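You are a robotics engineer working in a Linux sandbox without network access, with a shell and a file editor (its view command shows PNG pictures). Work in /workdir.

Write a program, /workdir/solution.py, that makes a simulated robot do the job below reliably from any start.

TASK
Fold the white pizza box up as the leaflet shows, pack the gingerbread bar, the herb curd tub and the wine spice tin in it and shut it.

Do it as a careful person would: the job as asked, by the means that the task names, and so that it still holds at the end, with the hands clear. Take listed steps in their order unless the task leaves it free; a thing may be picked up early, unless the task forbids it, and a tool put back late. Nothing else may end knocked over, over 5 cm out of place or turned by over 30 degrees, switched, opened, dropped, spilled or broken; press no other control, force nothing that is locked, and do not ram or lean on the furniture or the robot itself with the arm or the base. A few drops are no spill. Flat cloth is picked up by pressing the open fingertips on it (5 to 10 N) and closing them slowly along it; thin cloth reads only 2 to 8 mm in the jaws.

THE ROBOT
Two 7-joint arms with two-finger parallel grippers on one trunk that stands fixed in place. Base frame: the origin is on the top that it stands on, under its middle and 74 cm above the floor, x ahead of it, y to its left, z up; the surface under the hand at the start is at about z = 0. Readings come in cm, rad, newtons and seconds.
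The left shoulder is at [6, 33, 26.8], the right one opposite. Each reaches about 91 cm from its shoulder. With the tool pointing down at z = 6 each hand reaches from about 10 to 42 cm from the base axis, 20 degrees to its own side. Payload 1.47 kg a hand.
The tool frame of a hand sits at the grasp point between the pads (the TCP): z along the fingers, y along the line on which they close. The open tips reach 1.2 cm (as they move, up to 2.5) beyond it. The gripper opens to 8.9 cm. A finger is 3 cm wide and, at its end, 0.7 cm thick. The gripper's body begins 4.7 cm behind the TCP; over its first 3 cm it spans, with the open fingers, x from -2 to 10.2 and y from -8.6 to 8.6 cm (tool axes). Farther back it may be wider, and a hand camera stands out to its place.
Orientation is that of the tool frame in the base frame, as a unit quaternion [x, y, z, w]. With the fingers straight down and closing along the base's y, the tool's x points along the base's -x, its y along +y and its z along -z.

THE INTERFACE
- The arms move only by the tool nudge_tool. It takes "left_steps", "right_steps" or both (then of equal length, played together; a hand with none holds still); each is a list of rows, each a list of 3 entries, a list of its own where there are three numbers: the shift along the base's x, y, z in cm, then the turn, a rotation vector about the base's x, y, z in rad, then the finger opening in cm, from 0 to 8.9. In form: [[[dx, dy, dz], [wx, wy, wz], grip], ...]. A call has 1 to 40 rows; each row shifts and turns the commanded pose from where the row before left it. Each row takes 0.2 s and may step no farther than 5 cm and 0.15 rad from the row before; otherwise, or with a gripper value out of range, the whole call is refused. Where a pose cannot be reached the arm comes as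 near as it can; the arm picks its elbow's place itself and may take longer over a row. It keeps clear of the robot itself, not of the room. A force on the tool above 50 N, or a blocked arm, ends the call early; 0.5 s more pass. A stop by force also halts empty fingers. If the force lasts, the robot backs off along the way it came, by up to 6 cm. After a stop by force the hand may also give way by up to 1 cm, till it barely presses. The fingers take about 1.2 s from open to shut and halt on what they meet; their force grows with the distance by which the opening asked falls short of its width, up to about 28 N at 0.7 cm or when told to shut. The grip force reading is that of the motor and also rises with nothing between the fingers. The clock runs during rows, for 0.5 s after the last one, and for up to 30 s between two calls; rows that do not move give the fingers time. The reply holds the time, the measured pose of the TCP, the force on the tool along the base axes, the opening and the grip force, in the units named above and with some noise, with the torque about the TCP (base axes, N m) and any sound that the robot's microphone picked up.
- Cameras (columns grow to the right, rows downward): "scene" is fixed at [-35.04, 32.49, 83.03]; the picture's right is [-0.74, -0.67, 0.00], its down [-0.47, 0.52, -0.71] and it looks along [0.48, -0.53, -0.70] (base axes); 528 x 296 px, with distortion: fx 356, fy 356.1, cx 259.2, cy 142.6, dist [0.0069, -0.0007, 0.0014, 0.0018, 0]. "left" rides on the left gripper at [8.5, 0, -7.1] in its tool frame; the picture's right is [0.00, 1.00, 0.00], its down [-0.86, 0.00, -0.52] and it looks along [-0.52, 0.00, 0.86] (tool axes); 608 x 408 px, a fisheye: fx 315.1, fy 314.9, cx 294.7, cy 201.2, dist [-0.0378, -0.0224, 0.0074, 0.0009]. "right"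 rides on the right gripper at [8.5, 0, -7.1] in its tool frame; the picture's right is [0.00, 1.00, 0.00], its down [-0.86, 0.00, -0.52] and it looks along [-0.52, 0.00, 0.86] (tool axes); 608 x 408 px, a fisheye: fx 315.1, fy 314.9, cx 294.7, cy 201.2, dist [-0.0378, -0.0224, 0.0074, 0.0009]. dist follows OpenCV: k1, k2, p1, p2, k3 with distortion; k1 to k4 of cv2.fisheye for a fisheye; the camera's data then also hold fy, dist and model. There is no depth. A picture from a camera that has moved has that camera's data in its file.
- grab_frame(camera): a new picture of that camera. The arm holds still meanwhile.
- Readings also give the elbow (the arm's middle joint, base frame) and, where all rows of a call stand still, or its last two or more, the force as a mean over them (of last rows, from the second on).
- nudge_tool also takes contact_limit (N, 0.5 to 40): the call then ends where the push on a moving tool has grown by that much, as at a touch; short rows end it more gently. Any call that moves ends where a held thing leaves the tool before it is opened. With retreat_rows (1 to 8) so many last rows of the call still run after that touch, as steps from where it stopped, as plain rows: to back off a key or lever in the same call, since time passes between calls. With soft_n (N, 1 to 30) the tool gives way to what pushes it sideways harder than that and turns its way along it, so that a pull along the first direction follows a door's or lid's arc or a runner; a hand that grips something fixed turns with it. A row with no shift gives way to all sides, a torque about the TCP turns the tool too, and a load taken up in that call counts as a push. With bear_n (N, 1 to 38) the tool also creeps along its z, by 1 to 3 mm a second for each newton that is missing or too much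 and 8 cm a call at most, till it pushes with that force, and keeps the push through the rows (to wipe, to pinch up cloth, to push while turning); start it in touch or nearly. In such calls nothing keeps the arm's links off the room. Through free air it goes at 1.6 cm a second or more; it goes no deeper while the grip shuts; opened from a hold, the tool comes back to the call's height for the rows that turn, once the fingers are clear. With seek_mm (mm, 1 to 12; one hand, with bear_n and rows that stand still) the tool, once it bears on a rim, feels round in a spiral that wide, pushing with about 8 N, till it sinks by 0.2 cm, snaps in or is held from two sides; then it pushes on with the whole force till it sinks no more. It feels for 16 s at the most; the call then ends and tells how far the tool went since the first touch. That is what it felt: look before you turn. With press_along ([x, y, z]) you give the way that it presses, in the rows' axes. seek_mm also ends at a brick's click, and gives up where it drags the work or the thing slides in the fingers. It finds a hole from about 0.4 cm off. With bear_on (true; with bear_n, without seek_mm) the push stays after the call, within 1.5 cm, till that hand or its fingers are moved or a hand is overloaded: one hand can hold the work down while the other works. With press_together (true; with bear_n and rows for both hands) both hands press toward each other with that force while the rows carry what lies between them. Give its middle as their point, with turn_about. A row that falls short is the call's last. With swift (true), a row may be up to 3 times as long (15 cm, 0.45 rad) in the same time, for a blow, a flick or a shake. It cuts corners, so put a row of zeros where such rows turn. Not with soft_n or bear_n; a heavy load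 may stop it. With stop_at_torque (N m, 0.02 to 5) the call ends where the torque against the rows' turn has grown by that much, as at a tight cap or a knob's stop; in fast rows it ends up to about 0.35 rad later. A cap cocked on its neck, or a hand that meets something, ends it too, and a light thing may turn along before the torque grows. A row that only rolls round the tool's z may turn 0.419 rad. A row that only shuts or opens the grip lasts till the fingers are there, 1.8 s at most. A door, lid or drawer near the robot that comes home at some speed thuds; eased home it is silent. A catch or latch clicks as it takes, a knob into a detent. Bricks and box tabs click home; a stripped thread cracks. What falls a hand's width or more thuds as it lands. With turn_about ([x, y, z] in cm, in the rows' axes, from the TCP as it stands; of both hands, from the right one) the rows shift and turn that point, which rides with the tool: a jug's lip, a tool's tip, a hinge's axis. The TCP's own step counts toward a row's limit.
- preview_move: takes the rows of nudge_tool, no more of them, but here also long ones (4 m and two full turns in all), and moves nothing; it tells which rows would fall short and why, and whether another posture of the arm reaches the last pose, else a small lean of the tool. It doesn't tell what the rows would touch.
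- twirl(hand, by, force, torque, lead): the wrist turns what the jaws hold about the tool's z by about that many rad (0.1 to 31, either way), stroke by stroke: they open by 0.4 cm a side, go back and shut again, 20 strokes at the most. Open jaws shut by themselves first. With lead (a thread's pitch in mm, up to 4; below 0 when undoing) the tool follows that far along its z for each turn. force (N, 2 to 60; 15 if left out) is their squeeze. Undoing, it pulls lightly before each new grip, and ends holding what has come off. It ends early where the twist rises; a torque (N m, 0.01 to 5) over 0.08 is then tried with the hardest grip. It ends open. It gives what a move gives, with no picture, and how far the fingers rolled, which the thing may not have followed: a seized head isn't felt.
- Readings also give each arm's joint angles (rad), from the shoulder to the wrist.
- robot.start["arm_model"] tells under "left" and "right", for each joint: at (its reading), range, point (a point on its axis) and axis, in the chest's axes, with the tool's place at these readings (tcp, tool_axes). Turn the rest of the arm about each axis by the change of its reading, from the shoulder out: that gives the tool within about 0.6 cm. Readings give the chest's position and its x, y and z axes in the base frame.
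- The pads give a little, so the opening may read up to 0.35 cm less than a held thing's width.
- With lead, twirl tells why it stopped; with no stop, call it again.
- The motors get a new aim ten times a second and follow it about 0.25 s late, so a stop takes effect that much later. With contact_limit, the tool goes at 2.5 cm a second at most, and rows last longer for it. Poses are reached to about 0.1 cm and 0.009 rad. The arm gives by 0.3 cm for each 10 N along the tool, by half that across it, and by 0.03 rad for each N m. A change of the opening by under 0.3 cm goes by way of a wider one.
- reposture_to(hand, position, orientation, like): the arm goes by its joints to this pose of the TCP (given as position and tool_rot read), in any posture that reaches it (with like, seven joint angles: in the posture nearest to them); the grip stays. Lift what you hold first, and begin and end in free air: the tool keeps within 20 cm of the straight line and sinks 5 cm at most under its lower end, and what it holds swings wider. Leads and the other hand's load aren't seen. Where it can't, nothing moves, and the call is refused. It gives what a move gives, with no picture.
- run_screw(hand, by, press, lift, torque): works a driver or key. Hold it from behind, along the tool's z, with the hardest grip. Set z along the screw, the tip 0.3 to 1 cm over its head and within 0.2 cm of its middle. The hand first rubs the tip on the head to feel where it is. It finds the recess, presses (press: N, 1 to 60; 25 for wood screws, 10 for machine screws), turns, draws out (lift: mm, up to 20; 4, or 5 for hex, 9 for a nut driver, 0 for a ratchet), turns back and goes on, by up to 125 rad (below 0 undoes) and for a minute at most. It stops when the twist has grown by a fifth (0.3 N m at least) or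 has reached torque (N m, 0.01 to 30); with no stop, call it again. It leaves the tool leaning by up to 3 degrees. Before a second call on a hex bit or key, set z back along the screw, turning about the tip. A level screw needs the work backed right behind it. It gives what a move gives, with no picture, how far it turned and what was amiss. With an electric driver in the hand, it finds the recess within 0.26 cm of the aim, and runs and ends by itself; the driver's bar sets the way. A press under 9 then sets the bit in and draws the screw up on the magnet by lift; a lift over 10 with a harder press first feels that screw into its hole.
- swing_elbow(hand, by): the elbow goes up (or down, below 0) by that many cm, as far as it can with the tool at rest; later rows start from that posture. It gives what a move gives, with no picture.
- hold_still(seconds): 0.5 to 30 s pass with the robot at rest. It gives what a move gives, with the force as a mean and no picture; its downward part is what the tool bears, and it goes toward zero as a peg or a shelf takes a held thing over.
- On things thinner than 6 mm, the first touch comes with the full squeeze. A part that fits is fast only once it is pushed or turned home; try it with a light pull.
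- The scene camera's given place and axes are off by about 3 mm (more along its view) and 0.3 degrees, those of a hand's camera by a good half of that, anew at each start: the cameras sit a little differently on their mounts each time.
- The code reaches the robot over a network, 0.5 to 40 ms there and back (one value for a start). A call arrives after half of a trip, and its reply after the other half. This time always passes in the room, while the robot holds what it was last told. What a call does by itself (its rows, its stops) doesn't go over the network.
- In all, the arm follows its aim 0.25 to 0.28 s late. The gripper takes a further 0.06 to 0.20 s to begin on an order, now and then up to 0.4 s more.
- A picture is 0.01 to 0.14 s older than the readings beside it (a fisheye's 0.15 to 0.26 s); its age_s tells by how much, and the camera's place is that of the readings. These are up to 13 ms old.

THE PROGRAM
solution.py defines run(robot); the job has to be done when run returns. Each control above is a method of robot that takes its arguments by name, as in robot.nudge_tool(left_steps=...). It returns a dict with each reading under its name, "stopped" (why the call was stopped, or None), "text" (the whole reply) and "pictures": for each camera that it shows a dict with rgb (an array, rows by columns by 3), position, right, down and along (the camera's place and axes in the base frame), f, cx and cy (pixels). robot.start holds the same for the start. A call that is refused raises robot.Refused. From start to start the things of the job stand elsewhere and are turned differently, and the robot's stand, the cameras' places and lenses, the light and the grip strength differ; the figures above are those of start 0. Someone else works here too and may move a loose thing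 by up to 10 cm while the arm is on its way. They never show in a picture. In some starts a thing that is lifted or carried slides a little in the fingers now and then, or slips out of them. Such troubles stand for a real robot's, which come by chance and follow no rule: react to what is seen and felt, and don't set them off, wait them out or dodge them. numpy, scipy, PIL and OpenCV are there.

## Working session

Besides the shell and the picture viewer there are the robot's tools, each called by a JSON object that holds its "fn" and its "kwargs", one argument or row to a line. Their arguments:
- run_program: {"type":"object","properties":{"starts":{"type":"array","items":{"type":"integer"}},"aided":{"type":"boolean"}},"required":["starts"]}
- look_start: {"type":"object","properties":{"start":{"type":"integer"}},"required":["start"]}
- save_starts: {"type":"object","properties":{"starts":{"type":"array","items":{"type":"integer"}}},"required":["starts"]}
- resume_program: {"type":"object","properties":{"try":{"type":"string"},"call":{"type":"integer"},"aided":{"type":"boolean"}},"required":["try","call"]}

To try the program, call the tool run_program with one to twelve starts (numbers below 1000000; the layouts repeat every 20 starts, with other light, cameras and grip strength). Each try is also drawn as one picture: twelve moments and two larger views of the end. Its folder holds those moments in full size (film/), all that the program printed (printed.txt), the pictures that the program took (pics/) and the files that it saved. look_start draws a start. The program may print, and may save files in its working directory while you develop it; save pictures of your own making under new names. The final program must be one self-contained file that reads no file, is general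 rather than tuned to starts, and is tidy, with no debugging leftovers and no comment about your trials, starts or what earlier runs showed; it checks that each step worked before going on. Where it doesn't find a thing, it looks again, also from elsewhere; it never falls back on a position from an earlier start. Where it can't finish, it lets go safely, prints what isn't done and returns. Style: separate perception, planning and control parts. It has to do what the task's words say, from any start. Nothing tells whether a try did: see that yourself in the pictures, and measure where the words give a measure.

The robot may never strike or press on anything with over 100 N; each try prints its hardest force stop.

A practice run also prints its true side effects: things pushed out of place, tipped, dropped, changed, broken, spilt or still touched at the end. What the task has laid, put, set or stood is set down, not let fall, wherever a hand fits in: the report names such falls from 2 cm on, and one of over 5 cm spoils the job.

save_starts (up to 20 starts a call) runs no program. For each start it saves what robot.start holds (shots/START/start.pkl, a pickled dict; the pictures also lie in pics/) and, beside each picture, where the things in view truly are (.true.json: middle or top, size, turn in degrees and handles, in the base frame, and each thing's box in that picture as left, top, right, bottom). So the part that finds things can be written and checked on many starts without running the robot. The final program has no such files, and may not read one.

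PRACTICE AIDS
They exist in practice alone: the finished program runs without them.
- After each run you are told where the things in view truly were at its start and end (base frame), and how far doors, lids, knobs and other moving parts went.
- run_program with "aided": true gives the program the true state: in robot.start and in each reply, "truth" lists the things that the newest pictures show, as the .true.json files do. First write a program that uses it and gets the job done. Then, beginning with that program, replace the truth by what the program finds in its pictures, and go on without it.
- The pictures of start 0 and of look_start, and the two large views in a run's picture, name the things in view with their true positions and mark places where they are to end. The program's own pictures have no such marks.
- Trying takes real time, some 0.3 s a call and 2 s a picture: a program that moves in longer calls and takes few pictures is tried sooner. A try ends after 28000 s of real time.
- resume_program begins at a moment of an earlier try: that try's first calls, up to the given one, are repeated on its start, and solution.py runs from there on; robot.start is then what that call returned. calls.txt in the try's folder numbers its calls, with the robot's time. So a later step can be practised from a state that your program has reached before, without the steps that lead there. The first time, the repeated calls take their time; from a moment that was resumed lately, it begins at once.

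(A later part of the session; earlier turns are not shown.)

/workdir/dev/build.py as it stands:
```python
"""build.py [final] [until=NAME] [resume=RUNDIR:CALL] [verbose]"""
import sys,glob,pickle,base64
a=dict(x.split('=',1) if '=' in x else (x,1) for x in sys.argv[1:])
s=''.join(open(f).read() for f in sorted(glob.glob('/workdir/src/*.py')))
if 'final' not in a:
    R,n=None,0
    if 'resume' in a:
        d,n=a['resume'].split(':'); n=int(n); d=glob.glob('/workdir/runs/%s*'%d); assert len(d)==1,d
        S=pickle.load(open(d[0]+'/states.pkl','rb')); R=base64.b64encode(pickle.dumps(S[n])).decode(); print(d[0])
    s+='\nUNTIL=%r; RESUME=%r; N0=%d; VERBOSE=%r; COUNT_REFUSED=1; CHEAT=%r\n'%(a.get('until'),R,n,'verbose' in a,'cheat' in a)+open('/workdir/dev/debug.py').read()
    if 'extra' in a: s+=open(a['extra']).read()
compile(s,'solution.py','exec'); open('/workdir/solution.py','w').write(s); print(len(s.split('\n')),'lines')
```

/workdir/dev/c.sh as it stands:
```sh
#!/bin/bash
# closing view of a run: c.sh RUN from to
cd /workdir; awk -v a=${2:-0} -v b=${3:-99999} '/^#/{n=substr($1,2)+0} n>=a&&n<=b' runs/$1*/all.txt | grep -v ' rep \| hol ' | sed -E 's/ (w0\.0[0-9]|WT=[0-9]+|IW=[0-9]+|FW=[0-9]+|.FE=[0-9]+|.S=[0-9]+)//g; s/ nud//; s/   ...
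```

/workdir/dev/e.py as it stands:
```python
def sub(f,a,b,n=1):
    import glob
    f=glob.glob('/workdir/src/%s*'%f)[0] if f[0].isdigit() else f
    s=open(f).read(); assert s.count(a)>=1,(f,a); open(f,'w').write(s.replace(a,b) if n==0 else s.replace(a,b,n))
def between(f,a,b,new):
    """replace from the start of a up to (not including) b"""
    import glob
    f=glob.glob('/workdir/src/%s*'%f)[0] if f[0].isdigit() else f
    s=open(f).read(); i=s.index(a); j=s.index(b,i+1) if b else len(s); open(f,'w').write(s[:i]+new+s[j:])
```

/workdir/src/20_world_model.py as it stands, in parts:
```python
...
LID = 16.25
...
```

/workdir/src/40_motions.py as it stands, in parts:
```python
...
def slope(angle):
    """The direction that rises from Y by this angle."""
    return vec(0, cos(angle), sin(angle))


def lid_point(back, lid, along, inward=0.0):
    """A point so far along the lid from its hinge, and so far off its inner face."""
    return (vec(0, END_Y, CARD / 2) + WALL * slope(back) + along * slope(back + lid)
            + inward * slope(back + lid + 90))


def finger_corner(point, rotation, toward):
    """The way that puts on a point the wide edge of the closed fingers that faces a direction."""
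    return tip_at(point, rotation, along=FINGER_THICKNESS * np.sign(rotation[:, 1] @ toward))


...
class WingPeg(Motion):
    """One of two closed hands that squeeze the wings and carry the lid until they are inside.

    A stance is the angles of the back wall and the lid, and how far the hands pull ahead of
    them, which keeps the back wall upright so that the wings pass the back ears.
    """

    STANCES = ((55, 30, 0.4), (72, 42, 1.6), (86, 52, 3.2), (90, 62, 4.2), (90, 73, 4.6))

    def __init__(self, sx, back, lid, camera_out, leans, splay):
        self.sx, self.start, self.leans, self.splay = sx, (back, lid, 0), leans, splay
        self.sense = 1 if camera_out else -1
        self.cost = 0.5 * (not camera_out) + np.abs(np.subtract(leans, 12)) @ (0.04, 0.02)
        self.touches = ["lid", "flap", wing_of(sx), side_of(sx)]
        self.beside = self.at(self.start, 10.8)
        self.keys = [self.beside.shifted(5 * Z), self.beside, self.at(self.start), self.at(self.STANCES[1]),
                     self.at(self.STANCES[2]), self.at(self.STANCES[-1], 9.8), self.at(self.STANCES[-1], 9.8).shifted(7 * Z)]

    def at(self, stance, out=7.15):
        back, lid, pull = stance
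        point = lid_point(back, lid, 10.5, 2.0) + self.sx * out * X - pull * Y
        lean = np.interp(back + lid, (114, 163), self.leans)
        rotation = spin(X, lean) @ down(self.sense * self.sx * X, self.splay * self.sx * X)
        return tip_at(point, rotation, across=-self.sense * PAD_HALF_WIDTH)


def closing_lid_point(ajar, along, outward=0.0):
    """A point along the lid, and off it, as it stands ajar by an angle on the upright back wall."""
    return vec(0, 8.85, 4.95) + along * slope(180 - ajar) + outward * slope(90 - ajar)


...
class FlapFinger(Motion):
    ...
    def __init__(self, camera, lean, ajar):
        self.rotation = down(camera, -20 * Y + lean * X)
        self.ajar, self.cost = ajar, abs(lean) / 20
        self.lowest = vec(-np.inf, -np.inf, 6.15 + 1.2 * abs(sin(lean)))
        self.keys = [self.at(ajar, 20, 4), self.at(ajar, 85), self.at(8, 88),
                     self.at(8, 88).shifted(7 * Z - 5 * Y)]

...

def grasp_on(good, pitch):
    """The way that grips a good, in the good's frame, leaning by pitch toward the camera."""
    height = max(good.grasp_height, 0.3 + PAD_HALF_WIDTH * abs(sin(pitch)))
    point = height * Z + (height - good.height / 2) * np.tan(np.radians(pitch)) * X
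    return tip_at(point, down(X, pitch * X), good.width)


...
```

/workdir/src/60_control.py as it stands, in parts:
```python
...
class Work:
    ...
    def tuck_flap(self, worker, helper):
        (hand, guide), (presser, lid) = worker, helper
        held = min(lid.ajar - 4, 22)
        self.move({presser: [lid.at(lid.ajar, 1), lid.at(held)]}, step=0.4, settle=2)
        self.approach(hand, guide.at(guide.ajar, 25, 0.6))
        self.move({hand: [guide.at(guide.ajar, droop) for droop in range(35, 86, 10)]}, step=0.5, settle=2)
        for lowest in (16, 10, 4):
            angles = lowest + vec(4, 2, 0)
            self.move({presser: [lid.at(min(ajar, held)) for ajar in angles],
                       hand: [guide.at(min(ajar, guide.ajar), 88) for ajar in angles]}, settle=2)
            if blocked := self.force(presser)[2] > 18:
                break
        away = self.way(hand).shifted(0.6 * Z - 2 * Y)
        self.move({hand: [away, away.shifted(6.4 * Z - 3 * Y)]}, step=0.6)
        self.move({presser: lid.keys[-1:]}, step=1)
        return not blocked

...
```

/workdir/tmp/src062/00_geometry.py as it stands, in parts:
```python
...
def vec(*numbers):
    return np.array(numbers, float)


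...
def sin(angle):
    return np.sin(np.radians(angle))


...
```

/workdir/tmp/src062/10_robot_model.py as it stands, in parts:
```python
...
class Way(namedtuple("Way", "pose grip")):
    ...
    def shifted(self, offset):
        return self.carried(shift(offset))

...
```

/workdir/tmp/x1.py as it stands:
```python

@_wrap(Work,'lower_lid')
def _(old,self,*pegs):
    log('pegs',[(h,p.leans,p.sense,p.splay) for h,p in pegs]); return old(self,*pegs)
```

```bash
cd /workdir; dev/c.sh 066
```

```text
>>> == lower the lid with its wings inside t1569
>>> cast L:WingPeg R:WingPeg c8.7 
>>> pegs [('left', (0, -25), 1, 5), ('right', (12, -12), -1, 10)]
#842 1585 L(-12.29 18.98 11.15) F(1 -0 -0) R(12.25 19.07 11.12) F(0 -0 0) d(0.3 -0.2 1) BW=27 Ld=17 F=58 LW=64 LBE=82 RW=63 RBE=82 
#843 1587 L(-8.74 19.05 11.23) F(-4 0 0) R(8.78 19.01 11.06) F(4 0 -0) d(0.3 -0.2 0) BW=26 Ld=16 F=58 LW=102 LBE=81 RW=104 RBE=82 
#844 1589 L(-8.54 10.05 14.63) F(-4 1 1) R(8.65 9.97 14.52) F(2 1 1) d(0.3 -1.8 0) BW=45 Ld=30 F=58 LW=102 LBE=85 RW=106 RBE=85 
#845 1590 L(-8.55 2.47 13.42) F(-2 -0 -1) R(8.69 2.48 13.25) F(1 0 0) d(0.3 -1.8 0) BW=65 Ld=39 F=58 LW=98 LBE=88 RW=103 RBE=88 
#846 1591 L(-8.41 -2.89 11.21) F(-3 -1 12) R(8.51 -3.29 10.61) F(5 2 8) d(0.3 -1.9 0) Ld=63 F=58 LW=95 LBE=101 RW=86 RBE=94 
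#847 1594 L(-11.22 -3.37 10.40) F(0 -0 -0) R(11.25 -3.36 10.21) F(0 -0 -0) d(0.1 -1.9 0) LW=64 LBE=83 RW=63 RBE=83 
#848 1595 L(-11.30 -3.45 17.43) F(1 -0 0) R(11.16 -3.23 17.29) F(-0 0 0) d(0.1 -1.9 0) LW=64 LBE=83 RW=63 RBE=83 
>>> saw [ 16.5 16.6 253. ] moved [-1.8 0.3 -0.8] BW=36(33) Ld=21(26) F=59(59)
>>> NOT felt right
>>> == lower the lid with its wings inside t1601
>>> slide R:SideGrip to [ 22. 8. 180.] c0.0+3.2 
#856 1610 R(8.11 0.04 8.20) w3.49 F(0 -0 -0) d(-0.1 -0.1 1) BW=33 Ld=26 LW=64 LBE=83 RW=63 RBE=83 
#861 1615 R(8.14 0.01 2.14) w3.49 F(0 -0 1) d(-0.1 -0.1 1) BW=33 Ld=26 LBE=83 RW=63 RBE=83 
#862 1616 R(8.11 -0.00 2.14) w0.32 F(0 -1 1) d(-0.1 -0.0 0) BW=33 Ld=26 LBE=83 RW=63 RBE=84 
#863 1619 R(8.92 0.07 2.18) w0.26 F(-0 -0 -0) d(6.5 7.8 -73) BW=33 Ld=26 LBE=83 RW=63 RBE=84 
#864 1621 R(8.04 -0.04 2.15) w2.99 F(0 -1 0) d(-0.2 -0.1 0) BW=32 Ld=26 LBE=83 RW=63 RBE=84 
#865 1622 R(8.05 0.08 9.27) w2.99 F(-0 -0 -0) d(-0.2 -0.1 0) BW=32 Ld=26 LBE=83 RW=63 RBE=84 
#868 1628 R(-3.18 26.16 32.47) F(0 -1 -0) d(-0.2 -0.1 0) BW=32 Ld=26 F=59 LW=64 LBE=83 RW=63 RBE=84 
>>> saw [ 22.1 8.4 180.2]
>>> confirm [-0.1 -0.5 0.2] q0.33
>>> pegs [('right', (12, 12), -1, 10), ('left', (12, -12), 1, 5)]
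#879 1641 L(12.33 16.53 12.73) F(-1 0 1) R(-12.22 16.58 12.66) F(0 -0 -0) d(-0.1 0.3 -0) BW=32 Ld=26 F=59 LW=64 LBE=83 RW=63 RBE=84 
#880 1643 L(8.66 16.52 12.75) F(3 0 0) R(-8.68 16.67 12.77) F(-3 0 0) d(-0.1 0.3 -0) BW=31 Ld=26 F=59 LW=103 LBE=83 RW=104 RBE=84 
#881 1644 L(8.64 10.17 14.56) F(3 -0 1) R(-8.65 10.17 14.58) F(-2 0 0) d(0.0 0.2 -0) BW=49 Ld=34 F=59 LW=103 LBE=86 RW=104 RBE=86 
#882 1645 L(8.71 2.55 13.39) F(3 0 -0) R(-8.53 2.57 13.30) F(-3 1 -0) d(0.1 -0.2 -0) Ld=40 F=59 LW=103 LBE=88 RW=102 RBE=88 
#883 1647 L(8.69 -3.42 10.45) F(3 1 1) R(-8.58 -3.09 10.34) F(-3 1 -0) d(-0.2 -1.5 2) Ld=48 F=59 LW=102 LBE=89 RW=96 
#884 1648 L(8.62 -5.89 7.93) F(2 -1 1) R(-8.61 -5.57 7.92) F(-1 1 0) d(-0.4 -1.6 2) Ld=55 F=59 LW=100 RW=94 
#885 1649 L(8.67 -6.62 5.97) F(1 -0 1) R(-8.59 -6.46 5.96) F(-2 0 0) d(-0.6 -1.4 4) Ld=63 F=59 LW=99 RW=92 
#886 1651 L(11.27 -6.58 5.97) F(0 -0 -0) R(-11.22 -6.43 5.95) F(-0 0 0) d(-0.6 -1.4 4) Ld=62 F=59 LW=86 RW=87 
#887 1653 L(11.34 -6.63 12.86) F(-1 -0 0) R(-11.24 -6.42 13.08) F(0 -0 -0) d(-0.6 -1.4 4) Ld=62 F=59 LW=86 RW=87 
>>> saw [ 22.7 9.5 182.8] moved [0.6 1.1 2.5] err [ 0. -0.3 -1.2] BW=89(86) Ld=64(62) F=48(59)
>>> == tuck in the flap t1660
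#896 1669 R(0.15 7.25 11.78) F(1 -0 1) d(-0.0 -0.3 1) BW=86 Ld=62 F=59 LW=86 RW=87 
#901 1674 R(-0.04 4.79 7.24) F(0 -1 4) d(-0.0 -0.3 1) BW=90 Ld=64 F=59 LW=87 LBE=90 RW=87 
#902 1676 L(-0.01 -9.82 10.21) F(-0 0 1) R(-0.02 4.83 7.17) F(0 -1 4) d(-0.0 -0.3 1) BW=90 Ld=65 F=63 LW=87 LBE=90 RW=87 
#903 1680 L(0.09 -6.44 7.74) F(0 -4 1) R(0.04 5.00 7.09) F(0 3 2) d(0.1 -0.1 1) BW=85 Ld=72 F=131 LW=87 LBE=89 RW=87 
#904 1681 L(0.03 -6.90 6.23) F(1 -2 -1) R(0.01 4.80 6.76) F(1 3 3) d(0.1 -0.1 1) BW=86 Ld=75 F=124 LW=87 LBE=89 RW=87 
#905 1683 L(0.03 -7.21 6.14) F(0 -3 -3) R(-0.02 4.54 6.63) F(3 3 13) d(-0.0 -0.1 1) BW=88 Ld=74 F=126 LW=87 LBE=89 RW=87 
#906 1684 L(0.07 -7.44 6.17) F(-1 -5 -4) R(-0.06 4.40 6.54) F(6 6 23) d(-0.0 -0.2 1) BW=90 Ld=74 F=127 LW=87 LBE=90 RW=87 
#907 1688 L(0.02 -12.38 13.15) F(-1 1 -2) R(-0.12 4.44 5.81) F(-1 1 4) d(-0.0 -0.2 1) BW=88 Ld=86 F=92 LW=87 LBE=89 RW=88 
#908 1690 R(0.02 5.67 12.69) F(0 0 0) d(-0.0 -0.2 1) BW=88 Ld=86 F=92 LW=87 LBE=89 RW=88 
>>> saw [ 22.8 9.6 183.8] BW=87(88) Ld=87(86) F=102(92)
>>> NOT felt right
>>> enough
>>> END cpu 19 real 144 BW=88 Ld=86 F=92 RW=88
```

```bash
cd /workdir && cat > tmp/ed.py <<'EOF'
exec(open('dev/e.py').read())
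sub('40','lid_point(back, lid, 10.5, 2.0)','lid_point(back, lid, 10.5, 1.2)')
between('40','''        self.lowest = vec(-np.inf''','''def grasp_on''','''        self.lowest = 6.15 + 1.2 * abs(sin(lean))
        self.keys = [self.at(ajar, 20, 4), self.at(ajar), self.at(8), self.at(8).shifted(7 * Z - 5 * Y)]

    def at(self, ajar, droop=102, off=0.0):
        """The way on the flap as it droops by an angle; it keeps above the front wall."""
        edge = closing_lid_point(ajar, LID)
        reach = min(2.9, (edge[2] - self.lowest) / sin(droop))
        point = edge + reach * slope(180 + droop) + (0.15 + off) * slope(90 + droop)
        return finger_corner(point, self.rotation, Y)


''')
sub('60','for droop in range(35, 86, 10)]','for droop in range(36, 103, 11)]')
sub('60','guide.at(min(ajar, guide.ajar), 88)','guide.at(min(ajar + 2, guide.ajar))')
EOF
python3 tmp/ed.py; python3 dev/build.py resume=063_start16:835 extra=tmp/x1.py until=press
```

```text
/workdir/runs/063_start16
2702 lines
```

{"fn": "resume_program", "kwargs": {
  "try": "063_start16",
  "call": 835,
  "aided": true
}}

```text
start 16: the program ran to its end; ended at 1702 s after 82 calls; force stops 0; side effects: none; picture: runs/067_start16/film.png
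truly, at the start (base frame, cm): white pizza box middle [14.2, 15.1, 0.2], turned 163.0 degrees; gingerbread bar middle [16.2, -23.5, 1.0], turned 6.0 degrees; white pizza box inside top [14.2, 14.9, 0.3], turned 163.0 degrees; herb curd tub middle [38.8, 29.8, 1.3], turned -42.0 degrees; wine spice tin middle [29.6, 45.1, 1.1], turned 87.0 degrees; leaflet middle [43.5, 0.2, 13.3], turned -103.0 degrees; white pizza box left side middle [24.3, 12.0, 0.2], turned to 0.0 degrees (shut 90.0, open 0.0); white pizza box left front ear middle [27.6, 22.7, 0.2], turned to -0.0 degrees (shut 90.0, open 0.0); white pizza box left back ear middle [21.1, 1.4, 0.2], turned to 0.0 degrees (shut 90.0, open 0.0); white pizza box inner wall middle [19.0, 30.9, 0.2], turned to 0.0 degrees (shut 90.0, open 0.0); white pizza box wall top middle [18.2, 28.3, 0.2], turned to -0.0 degrees (shut 90.0, open 0.0); white pizza box left lid wing middle [17.0, -8.7, 0.2], turned to 0.0 degrees (shut 90.0, open 0.0); white pizza box front wall middle [17.4, 25.7, 0.2], turned to -0.0 degrees (shut 90.0, open 0.0); white pizza box back wall middle [11.0, 4.5, 0.2], turned to -0.0 degrees (shut 90.0, open 0.0)
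truly, at the end (base frame, cm): white pizza box middle [17.7, 15.5, 0.2], turned -110.0 degrees; white pizza box lid middle [18.5, 15.3, 5.8], turned to 87.1 degrees (shut 90.0, open 0.0); white pizza box right lid wing middle [15.3, 8.1, 3.9], turned to 87.6 degrees (shut 90.0, open 0.0); leaflet middle [43.5, 0.2, 13.3], turned -103.0 degrees; white pizza box left lid wing middle [20.6, 22.7, 3.9], turned to 87.8 degrees (shut 90.0, open 0.0); white pizza box right side middle [14.9, 7.9, 2.6], turned to 89.5 degrees (shut 90.0, open 0.0); white pizza box back wall middle [26.0, 12.5, 2.6], turned to 87.2 degrees (shut 90.0, open 0.0); white pizza box left side middle [20.5, 23.2, 2.6], turned to 89.9 degrees (shut 90.0, open 0.0); white pizza box wall top middle [9.9, 18.4, 5.0], turned to 82.3 degrees (shut 90.0, open 0.0); white pizza box lid flap middle [10.7, 18.1, 4.6], turned to 90.7 degrees (shut 90.0, open 0.0); white pizza box inner wall middle [10.2, 18.3, 2.7], turned to 96.8 degrees (shut 90.0, open 0.0); white pizza box front wall middle [9.6, 18.5, 2.6], turned to 89.4 degrees (shut 90.0, open 0.0)
truly, parts that move: white pizza box left side turns from 90 (shut) to 0 (open) degrees: 0 at the start, 0 to 90.1 on the way, 89.9 at the end; white pizza box left front ear turns from 90 (shut) to 0 (open) degrees: -0 at the start, -0 to 89.6 on the way, 89.6 at the end; white pizza box left back ear turns from 90 (shut) to 0 (open) degrees: 0 at the start, 0 to 102.3 on the way, 89.4 at the end; white pizza box inner wall turns from 90 (shut) to 0 (open) degrees: 0 at the start, 0 to 96.8 on the way, 96.8 at the end; white pizza box wall top turns from 90 (shut) to 0 (open) degrees: -0 at the start, -0 to 82.3 on the way, 82.3 at the end; white pizza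 box left lid wing turns from 90 (shut) to 0 (open) degrees: 0 at the start, 0 to 106.6 on the way, 87.8 at the end; white pizza box front wall turns from 90 (shut) to 0 (open) degrees: -0 at the start, -0 to 89.5 on the way, 89.4 at the end; white pizza box back wall turns from 90 (shut) to 0 (open) degrees: -0 at the start, -0 to 87.2 on the way, 87.2 at the end
```

```bash
cd /workdir; dev/c.sh 067
```

```text
>>> == lower the lid with its wings inside t1569
>>> cast L:WingPeg R:WingPeg c7.6 
>>> pegs [('left', (0, -25), 1, 5), ('right', (12, -12), -1, 10)]
#842 1586 L(-12.25 19.56 10.64) F(-0 0 -1) R(12.28 19.59 10.40) F(0 1 1) d(0.3 -0.2 1) BW=27 Ld=17 F=58 LW=64 LBE=82 RW=63 RBE=82 
#843 1588 L(-8.85 19.59 10.71) F(-6 -1 -0) R(8.93 19.61 10.42) F(7 2 1) d(0.3 -0.2 0) BW=25 Ld=16 F=58 LW=104 LBE=81 RW=105 RBE=82 
#844 1589 L(-8.56 10.87 14.67) F(-5 -1 2) R(8.83 10.72 14.31) F(5 -0 2) d(0.3 -2.2 0) BW=46 Ld=28 F=58 LW=106 LBE=85 RW=109 RBE=85 
#845 1590 L(-8.56 3.30 13.85) F(-4 0 1) R(8.72 3.28 13.47) F(2 -0 -0) d(0.3 -2.2 0) BW=61 Ld=43 F=58 LW=101 LBE=87 RW=107 RBE=87 
#846 1592 L(-8.50 -2.65 11.20) F(-4 0 -0) R(8.68 -3.03 10.85) F(3 -1 3) d(0.4 -2.2 0) Ld=50 F=58 LW=96 LBE=88 RW=102 RBE=88 
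#847 1593 L(-8.65 -5.42 8.97) F(-3 -1 2) R(8.35 -5.54 9.31) F(7 -4 12) d(0.2 -1.9 2) Ld=58 F=58 LW=94 LBE=101 RW=100 
#848 1595 L(-11.42 -5.45 8.86) F(-0 1 -0) R(10.91 -5.60 8.99) F(-0 -2 6) d(0.4 -1.7 1) Ld=58 F=58 LW=87 LBE=102 RW=95 
#849 1596 L(-11.32 -5.52 15.81) F(0 -0 -0) R(11.16 -5.34 15.55) F(-0 -0 -0) d(0.6 -1.7 1) BW=30 LW=64 LBE=84 RW=63 RBE=83 
>>> saw [ 16.6 16.2 254.8] moved [-1.7 -0.1 1. ] BW=36(30) Ld=17(24) F=58(58)
>>> NOT felt right
>>> == lower the lid with its wings inside t1603
>>> slide R:SideGrip to [ 18. 16. 255.] c0.0+6.2 
#858 1612 R(-8.18 0.14 8.25) w3.48 F(-0 0 0) d(0.0 -0.1 0) BW=30 Ld=24 LW=64 LBE=84 RW=63 RBE=83 
#863 1616 R(-8.25 0.08 2.49) w3.49 F(-1 0 4) d(0.0 -0.1 0) BW=30 Ld=24 LW=64 LBE=84 RBE=83 
#864 1618 R(-8.17 0.12 2.22) w0.26 F(-0 1 2) d(-0.0 -0.2 0) BW=30 Ld=24 LW=64 LBE=84 RBE=83 
#865 1621 R(-8.23 1.41 2.21) w0.30 F(-1 -0 0) d(-0.1 1.1 0) BW=30 Ld=24 LW=64 LBE=84 RBE=83 
#866 1622 R(-8.06 0.05 2.19) w3.00 F(-0 -1 -0) d(0.1 -0.3 0) BW=30 Ld=24 LW=64 LBE=84 RBE=83 
#867 1623 R(-8.12 0.02 9.16) w3.00 F(0 0 -1) d(0.1 -0.3 0) BW=30 Ld=24 LW=64 LBE=84 RBE=83 
#869 1626 R(3.45 3.18 17.07) w3.00 F(-1 -0 -0) d(0.1 -0.3 0) BW=30 Ld=24 F=58 LW=64 LBE=84 RW=63 RBE=83 
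#871 1629 R(10.21 13.74 37.87) F(-0 0 1) d(0.1 -0.3 0) BW=30 Ld=24 F=58 LW=64 LBE=84 RW=63 RBE=83 
>>> saw [ 17.9 16.1 254. ]
>>> cast L:WingPeg R:WingPeg c5.9 
>>> pegs [('left', (0, -25), 1, 5), ('right', (12, -12), -1, 10)]
#882 1641 L(-12.29 18.08 12.00) F(1 0 0) R(12.30 18.02 11.71) F(-0 -0 -0) d(0.2 -0.2 1) BW=30 Ld=24 F=58 LW=64 LBE=84 RW=63 RBE=83 
#883 1643 L(-8.93 17.95 11.96) F(-8 1 -1) R(8.97 18.21 11.66) F(7 -0 0) d(0.3 -0.2 1) BW=28 Ld=25 F=58 LW=105 LBE=84 RW=102 RBE=82 
#884 1644 L(-8.82 10.66 14.68) F(-7 1 1) R(8.84 10.83 14.30) F(6 -1 0) d(-0.1 -1.3 0) BW=44 Ld=36 F=58 LW=107 LBE=86 RW=105 RBE=85 
#885 1646 L(-8.67 3.21 13.84) F(-5 -0 1) R(8.62 3.30 13.41) F(5 -0 1) d(-0.1 -1.4 -1) BW=58 Ld=52 F=58 LW=104 LBE=87 RW=108 RBE=87 
#886 1647 L(-8.66 -2.79 11.06) F(-3 -1 1) R(8.62 -2.74 10.83) F(3 2 1) d(0.3 -1.3 -3) Ld=57 F=58 LW=96 LBE=88 RW=103 RBE=88 
#887 1648 L(-8.63 -5.47 8.81) F(-2 -0 3) R(8.66 -5.33 8.68) F(1 -0 -0) d(0.5 -1.2 -4) Ld=60 F=58 LW=95 RW=99 
#888 1650 L(-8.63 -6.31 7.03) F(-6 -2 6) R(8.38 -6.65 7.28) F(4 -7 12) d(0.5 -1.0 -5) Ld=62 F=58 LW=94 RW=99 
#889 1652 L(-11.17 -6.35 6.88) F(0 0 -0) R(11.26 -6.44 6.55) F(1 -0 -0) d(0.7 -0.4 -4) Ld=64 F=58 LW=88 RW=87 
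#890 1653 L(-11.30 -6.39 13.88) F(0 -1 0) R(11.20 -6.19 13.59) F(1 -0 -0) d(0.7 -0.4 -4) Ld=64 F=58 LW=88 RW=87 
>>> saw [ 17.6 15.3 250.2] moved [-0.3 -0.8 -3.8] err [ 0.3 -0.2 0.2] BW=87(83) Ld=60(64) F=59(58)
>>> == tuck in the flap t1660
#898 1669 L(0.05 -11.20 13.68) F(-1 1 0) d(-0.1 -0.3 -0) BW=83 Ld=64 F=58 LW=88 RW=87 
#904 1678 R(-0.13 4.80 6.91) F(1 -1 4) d(-0.1 -0.3 -0) BW=86 Ld=70 F=58 LW=88 LBE=89 RW=87 RBE=89 
#905 1680 L(-0.04 -9.91 10.28) F(-0 0 -0) R(-0.14 4.80 6.89) F(1 -1 4) d(-0.1 -0.3 -0) BW=86 Ld=70 F=58 LW=88 LBE=89 RW=87 RBE=89 
#906 1684 L(-0.04 -6.60 7.86) F(-0 -5 -0) R(-0.05 4.97 6.82) F(-0 2 2) d(-0.1 0.1 -0) BW=85 Ld=73 F=125 LW=88 LBE=89 RW=88 RBE=89 
#907 1686 L(-0.02 -6.90 6.76) F(0 -4 1) R(-0.07 4.80 6.53) F(1 3 4) d(-0.1 0.1 -0) BW=85 Ld=76 F=124 LBE=89 RW=88 RBE=89 
#908 1687 L(-0.06 -7.54 6.17) F(-2 -3 -2) R(-0.14 4.67 6.32) F(3 2 10) d(-0.2 0.0 -0) BW=86 Ld=78 F=111 LBE=89 RW=88 RBE=89 
#909 1688 L(-0.02 -8.19 6.28) F(-0 -3 -2) R(-0.22 4.60 5.96) F(5 1 11) d(-0.2 0.0 -0) BW=86 Ld=82 F=95 LBE=89 RW=88 RBE=89 
#910 1692 L(0.05 -13.33 13.22) F(-0 -0 -0) R(-0.23 4.45 5.54) F(-1 -0 5) d(-0.2 0.0 -0) BW=87 Ld=87 F=91 LW=88 LBE=89 RW=88 RBE=89 
#911 1694 R(-0.09 5.48 12.55) F(1 0 0) d(-0.2 0.0 -0) BW=87 Ld=87 F=91 LW=88 LBE=89 RW=88 RBE=89 
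>>> saw [ 17.8 15.4 250. ] BW=89(87) Ld=88(87) F=94(91)
>>> enough
>>> END cpu 23 real 139 BW=87 Ld=87 F=91 LW=88 RW=88
```

```bash
cd /workdir && cat > tmp/ed.py <<'EOF'
exec(open('dev/e.py').read())
sub('40','lid_point(back, lid, 10.5, 1.2)','lid_point(back, lid, 10.5, 1.7)')
sub('40','((55, 30, 0.4), (72, 42, 1.6), (86, 52, 3.2), (90, 62, 4.2), (90, 73, 4.6))','((55, 30, 0.8), (72, 42, 3.0), (86, 52, 5.0), (90, 62, 6.0), (90, 74, 6.2))')
EOF
python3 tmp/ed.py; python3 dev/build.py resume=063_start16:835 extra=tmp/x1.py until=tuck
```

```text
/workdir/runs/063_start16
2702 lines
```

{"fn": "resume_program", "kwargs": {
  "try": "063_start16",
  "call": 835,
  "aided": true
}}

```text
start 16: the program ran to its end; ended at 1630 s after 39 calls; force stops 0; side effects: none; picture: runs/068_start16/film.png
truly, at the start (base frame, cm): white pizza box middle [14.2, 15.1, 0.2], turned 163.0 degrees; gingerbread bar middle [16.2, -23.5, 1.0], turned 6.0 degrees; white pizza box inside top [14.2, 14.9, 0.3], turned 163.0 degrees; herb curd tub middle [38.8, 29.8, 1.3], turned -42.0 degrees; wine spice tin middle [29.6, 45.1, 1.1], turned 87.0 degrees; leaflet middle [43.5, 0.2, 13.3], turned -103.0 degrees; white pizza box left side middle [24.3, 12.0, 0.2], turned to 0.0 degrees (shut 90.0, open 0.0); white pizza box left front ear middle [27.6, 22.7, 0.2], turned to -0.0 degrees (shut 90.0, open 0.0); white pizza box left back ear middle [21.1, 1.4, 0.2], turned to 0.0 degrees (shut 90.0, open 0.0); white pizza box inner wall middle [19.0, 30.9, 0.2], turned to 0.0 degrees (shut 90.0, open 0.0); white pizza box wall top middle [18.2, 28.3, 0.2], turned to -0.0 degrees (shut 90.0, open 0.0); white pizza box left lid wing middle [17.0, -8.7, 0.2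], turned to 0.0 degrees (shut 90.0, open 0.0); white pizza box front wall middle [17.4, 25.7, 0.2], turned to -0.0 degrees (shut 90.0, open 0.0); white pizza box back wall middle [11.0, 4.5, 0.2], turned to -0.0 degrees (shut 90.0, open 0.0)
truly, at the end (base frame, cm): white pizza box middle [22.3, 14.3, 0.2], turned 179.0 degrees; white pizza box lid flap middle [22.4, 20.9, 12.3], turned to 58.4 degrees (shut 90.0, open 0.0); white pizza box lid middle [22.3, 12.2, 9.1], turned to 65.9 degrees (shut 90.0, open 0.0); white pizza box wall top middle [22.4, 22.7, 5.0], turned to 82.3 degrees (shut 90.0, open 0.0); leaflet middle [43.5, 0.2, 13.3], turned -103.0 degrees; white pizza box left lid wing middle [30.1, 13.3, 7.6], turned to 86.5 degrees (shut 90.0, open 0.0); white pizza box front wall middle [22.4, 23.0, 2.6], turned to 89.5 degrees (shut 90.0, open 0.0); white pizza box inner wall middle [22.4, 22.3, 2.7], turned to 96.8 degrees (shut 90.0, open 0.0); white pizza box right lid wing middle [14.5, 13.5, 7.6], turned to 86.6 degrees (shut 90.0, open 0.0); white pizza box back wall middle [22.2, 5.4, 2.6], turned to 83.6 degrees (shut 90.0, open 0.0); white pizza box left side middle [30.5, 14.3, 2.6], turned to 88.7 degrees (shut 90.0, open 0.0); white pizza box right side middle [14.1, 14.4, 2.6], turned to 88.8 degrees (shut 90.0, open 0.0)
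truly, parts that move: white pizza box left side turns from 90 (shut) to 0 (open) degrees: 0 at the start, 0 to 88.7 on the way, 88.7 at the end; white pizza box left front ear turns from 90 (shut) to 0 (open) degrees: -0 at the start, -0 to 89.9 on the way, 89.9 at the end; white pizza box left back ear turns from 90 (shut) to 0 (open) degrees: 0 at the start, 0 to 89.8 on the way, 89 at the end; white pizza box inner wall turns from 90 (shut) to 0 (open) degrees: 0 at the start, 0 to 96.8 on the way, 96.8 at the end; white pizza box wall top turns from 90 (shut) to 0 (open) degrees: -0 at the start, -0 to 82.3 on the way, 82.3 at the end; white pizza box left lid wing turns from 90 (shut) to 0 (open) degrees: 0 at the start, 0 to 104 on the way, 86.5 at the end; white pizza box front wall turns from 90 (shut) to 0 (open) degrees: -0 at the start, -0 to 89.5 on the way, 89.5 at the end; white pizza box back wall turns from 90 (shut) to 0 (open) degrees: -0 at the start, -0 to 83.6 on the way, 83.6 at the end
```

```bash
cd /workdir; dev/c.sh 068
```

```text
>>> == lower the lid with its wings inside t1569
>>> slide R:SideGrip to [ 22. 12. 180.] c0.2+13.4 
#837 1582 R(8.07 0.00 8.13) w3.48 F(-0 1 -1) d(0.3 -0.2 1) BW=27 Ld=17 LW=64 LBE=82 RW=63 RBE=82 
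#842 1586 R(8.15 -0.01 2.20) w3.48 F(-1 -1 -0) d(0.3 -0.2 1) BW=27 Ld=17 LBE=82 RW=63 RBE=82 
#843 1588 R(8.14 -0.03 2.20) w0.30 F(1 0 1) d(-0.1 -0.1 0) BW=27 Ld=16 LBE=82 RW=63 RBE=82 
#844 1591 R(5.40 -3.00 2.23) w0.25 F(-0 -1 0) d(3.0 4.8 -74) BW=27 Ld=16 LBE=82 RW=63 RBE=83 
#845 1592 R(8.07 0.03 2.23) w3.01 F(1 -0 0) d(-0.1 -0.1 0) BW=27 Ld=16 LBE=82 RW=63 RBE=83 
#846 1593 R(8.12 0.13 9.24) w3.01 F(-0 0 0) d(-0.1 -0.1 0) BW=27 Ld=16 LBE=82 RW=63 RBE=83 
#849 1598 R(-3.18 28.10 32.44) F(-0 1 1) d(-0.1 -0.1 0) BW=27 Ld=16 F=58 LW=64 LBE=82 RW=63 RBE=83 
>>> saw [ 22. 12.2 180.2]
>>> cast R:WingPeg L:WingPeg c12.6 
>>> pegs [('right', (12, -12), -1, 10), ('left', (0, -25), 1, 5)]
#860 1611 L(12.37 19.11 10.95) F(-0 1 0) R(-12.28 19.33 10.91) F(0 0 -1) d(-0.1 0.1 -0) BW=27 Ld=16 F=58 LW=64 LBE=82 RW=63 RBE=83 
#861 1613 L(8.89 19.25 10.96) F(4 -1 1) R(-8.73 19.16 10.83) F(-4 0 -1) d(0.0 0.1 -0) BW=26 Ld=16 F=58 LW=104 LBE=81 RW=100 RBE=82 
#862 1615 L(8.62 9.86 14.56) F(4 0 1) R(-8.71 9.71 14.57) F(-3 1 2) d(-0.2 -0.2 -0) BW=51 Ld=31 F=58 LW=104 LBE=86 RW=102 RBE=86 
#863 1616 L(8.56 1.44 13.50) F(2 0 -0) R(-8.65 1.48 13.30) F(-2 0 -1) d(-0.2 -0.9 -0) BW=79 Ld=32 F=58 LW=104 LBE=89 RW=100 RBE=89 
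#864 1617 L(8.64 -4.99 10.58) F(1 -1 1) R(-8.70 -4.96 10.56) F(-2 1 -0) d(-0.3 -2.6 2) Ld=38 F=58 LW=101 LBE=90 RW=94 RBE=90 
#865 1619 L(8.61 -7.52 8.15) F(3 0 0) R(-8.74 -7.54 8.40) F(-2 -0 3) d(-0.4 -2.7 1) Ld=49 F=58 LW=98 RW=93 RBE=90 
#866 1620 L(8.59 -8.13 6.14) F(3 -1 -0) R(-8.76 -8.31 6.15) F(-2 -1 2) d(-0.3 -2.2 -1) Ld=66 F=58 LW=97 RW=92 RBE=89 
#867 1622 L(11.24 -8.17 6.14) F(0 0 0) R(-11.31 -8.13 6.02) F(-0 0 1) d(-0.3 -2.1 -1) Ld=66 F=58 LW=86 RW=87 RBE=89 
#868 1623 L(11.36 -8.18 13.09) F(0 0 0) R(-11.29 -8.20 13.08) F(0 0 0) d(-0.3 -2.1 -1) Ld=66 F=58 LW=86 RW=87 RBE=89 
>>> saw [ 22.4 14. 179. ] moved [ 0.4 1.8 -1.2] BW=93(84) Ld=59(66) F=59(58)
>>> enough
>>> END cpu 13 real 68 BW=84 Ld=66 F=58 LW=86 RW=87
```

```bash
cd /workdir && python3 dev/build.py && wc -l src/* solution.py && cat dev/mk.sh && cat dev/mock.py | head -150
```

```text
2698 lines
   135 src/00_geometry.py
   136 src/10_robot_model.py
   279 src/20_world_model.py
   307 src/30_perception.py
   509 src/40_motions.py
   470 src/50_planner.py
   481 src/60_control.py
   238 src/70_job.py
  2697 solution.py
  5252 total
#!/bin/bash
# mk.sh "layouts a" "layouts b" thr
cd /workdir; export OMP_NUM_THREADS=1 OPENBLAS_NUM_THREADS=1
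python3 dev/mock.py "$1" $3 > tmp/m0.txt 2>&1 &  python3 dev/mock.py "$2" $3 > tmp/m1.txt 2>&1; wait
cat tmp/m0.txt tmp/m1.txt | awk '!s[$0]++' | sed 's/  */ /g; s/\[ /[/g; s/np.float64//g; s/np.int64//g' | cut -c1-${4:-400}
"""Kinematic dry run of the whole job: mock.py "(layouts)" [explain threshold]"""
import sys,glob,time; sys.path.insert(0,'dev')
exec(compile(''.join(open(f).read() for f in sorted(glob.glob('src/*.py'))),'solution.py','exec'))
from layouts import L
np.set_printoptions(precision=1,suppress=True,linewidth=200)
src=open('dev/plan1.py').read(); exec(src[src.index('def desc'):src.index('def main')])
THR=float(sys.argv[2]) if len(sys.argv)>2 else 99
class Fake:
    class Refused(Exception): pass
    def __init__(s,d):
        s.start=d; s.r={k:v for k,v in d.items() if k!='pictures'}; s.r.update(stopped=None,text=''); s.n=0
        s.arms={h:Arm(d['arm_model'][h],vec(0,0,26.8)) for h in HANDS}
    def put(s,h,P,q=None):
        s.r[h+'_position']=P[:3,3]; s.r[h+'_tool_rot']=Rotation.from_matrix(P[:3,:3]).as_quat(); s.r[h+'_joint angles']=s.arms[h].solve(P)[0] if q is None else q
    def nudge_tool(s,**k):
        s.n+=1
        for h in HANDS:
            if h+'_steps' in k:
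                P=pose(Rotation.from_quat(s.r[h+'_tool_rot']).as_matrix(),s.r[h+'_position'])
                for d,w,g in k[h+'_steps']:
                    assert length(np.array(d))<5 and length(np.array(w))<.15 and 0<=g<=8.9
                    P=pose(Rotation.from_rotvec(w).as_matrix()@P[:3,:3],P[:3,3]+d)
                s.put(h,P); s.r[h+'_width']=g
        return dict(s.r)
    def reposture_to(s,hand,position,orientation,like):
        s.n+=1; s.put(hand,pose(Rotation.from_quat(orientation).as_matrix(),position),np.array(like)); return dict(s.r)
def terms(R,hand,balls,obstacle):
    room=R.world.room; c,r=balls; o=''
    for n,f,sl in (('leaf',room.leaflet_gap,slice(None)),('wall',room.wall_gap,slice(None)),('mast',room.mast_gap,slice(None)),('ped',room.pedestal_gap,Arm.BEFORE_ELBOW)):
        g=(f(c[...,sl,:])-r[sl]).reshape(-1,len(r[sl])); o+=' %s %.1f%s'%(n,g.min(),tuple(map(int,np.unravel_index(g.argmin(),g.shape))))
    return o+' box %.1f other %.1f wrist %.1f'%(R.clearance.box_gap(balls).min(),ball_gap(balls,obstacle).min(),length((c[...,Arm.WRIST,:]-R.arms[hand].shoulder)[...,:2]).min())
def dry(s):
    T,d=L(s); robot=Fake(d); job=Job(robot); w=job.world; out=[]; t0=time.time(); lo=job.lookout
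    pl=lambda n:vec(*T[n]['centre'][:2],T[n]['yaw']%360)
    follow=job.pilot._follow
    def _follow(hand,routes):
        r=routes[0]
        if r.cost>8: out.append('~%s%.0f'%(hand[0],r.cost))
        job.vias=getattr(job,'vias',0)+len(r.postures)-1
        if r.cost>THR:
            arm=job.router.arms[hand]; path=np.linspace([arm.solve(r.lift.pose)[0],*r.postures[:-1]],r.postures,17).transpose(1,0,2).reshape(-1,7)
            print('  route',hand,'%.0f'%r.cost,job.hands.pose(hand)[:3,3],r.lift.pose[:3,3],r.drop.pose[:3,3],path[0],path[-1],terms(job.router,hand,arm.balls(path,0),job.pilot.balls(other(hand))),'| other at',job.hands.pose(other(hand))[:3,3])
        follow(hand,routes)
    job.pilot._follow=_follow
    job.sights=[]
    def sight():
        P=w.box.corners; job.sights.append([(in_picture(job.hands.pose(h),P)&~hidden(apply(job.hands.pose(h),np.array([CAMERA_MOUNT])),P,job.pilot.balls(other(h)))).mean() for h in HANDS])
    def inspect(outcomes=({},),doubts=()):
        w.box=w.box.folded(outcomes[0]); job.pilot.overlook(w.box.corners); sight()
    lo.inspect=inspect; lo.confirm_box=lambda:None; lo.confirm_good=lo.confirm_release=lambda *a:None
    plan=job.stager.plan
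    def _plan(step,later,may,*a):
        p=plan(step,later,may,*a); c=p.cost-(p.slide.cost if p.slide else 0)
        if p.in_the_way: return p
        if p.slide:
            out.append('>%d,%d,%d(%.0f)'%(*p.slide.places[-1],p.slide.cost))
            if p.slide.cost>THR: explain_slide(job.stager.clearance,p.slide,w.box)
        else:
            out.append('%s%s%.0f'%((step.action or 'pk')[-4:].strip('_'),p.cast[0][0][0].upper(),c))
            if c>THR: explain(job.stager.clearance,step,p.cast,w.box.place,w.box)
        return p
    job.stager.plan=_plan
    def act(*cast):
        job.work.move({h:[m.keys[0] if isinstance(m,Press) else m.keys[-1]] for h,m in cast}); return True
    for n in 'peel fold_side fold_ear roll_front raise_lid lift_lid bend_lid fold_wing lower_lid tuck_flap press_lid'.split(): setattr(job.work,n,act)
    def slide(sl):
        w.box=Box(sl.places[-1],w.box.angles); job.work.move({h:[m.keys[0].opened(0)] for h,m in sl.cast})
    job.work.slide=slide; job.work.take=lambda *a:None
    def bring(good,c):
        job.hands.move({c.pick.hand:c.path+[c.release.shifted(7*Z)]}); P=c.release.pose@np.linalg.inv(grasp_on(good,c.pick.pitch).pose)
        w.loose[good]=vec(*P[:2,3],np.degrees(np.arctan2(P[1,0],P[0,0]))*(good is BAR)); out.append('%s%s:%d,%d(%.0f)'%(good.name[:1],c.pick.hand[0].upper(),*P[:2,3],c.cost))
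    job.work.bring=bring
    def _take(good,c):
        if c.cost>THR:
            h=c.pick.hand; arm=job.router.arms[h]; q,ok=arm.solve(np.array([p.pose for p in c.path])); b=arm.balls(q,good.width)
            load=apply(np.array([p.pose for p in c.path])@np.linalg.inv(grasp_on(good,c.pick.pitch).pose),good_rim(good))
            print('  carry',s,good.name,'%.0f'%c.cost,c.pick,c.grasp.pose[:2,3],'box',w.box.place,'to',c.release.pose[:3,3],'strain',Clearance.strain(q).max().round(1),'ok',ok.all(),'j7',q[::6,6],terms(job.router,h,b,(np.zeros((1,3))-99,vec(1))),'load %.1f'%job.stager.clearance.box_gap((load,0)).min(),'goods',[round(float(ball_gap(b,good_balls(*e)).min()),1) for e in w.goods(good)])
    job.work.take=_take
    try:
        w.room.table=find_table(lo.views(d['pictures'].values())); job.pilot.raise_hands(); job.pilot.overlook(Pilot.AHEAD)
        w.room.leaflet=pl('leaflet'); w.box=Box(pl('white pizza box'),dict.fromkeys(PANELS,0)); w.loose={g:pl(g.name) for g in GOODS}
        inspect(); job.run()
    except Trouble as t: out.append('FAIL %s'%t)
    print(s,'%.0fs'%(time.time()-t0),'v%d'%job.vias,'sight %.2f %.2f'%(np.mean(job.sights),np.max(job.sights,1).min()),' '.join(out),flush=True)
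for s in eval(sys.argv[1]): dry(s)
```

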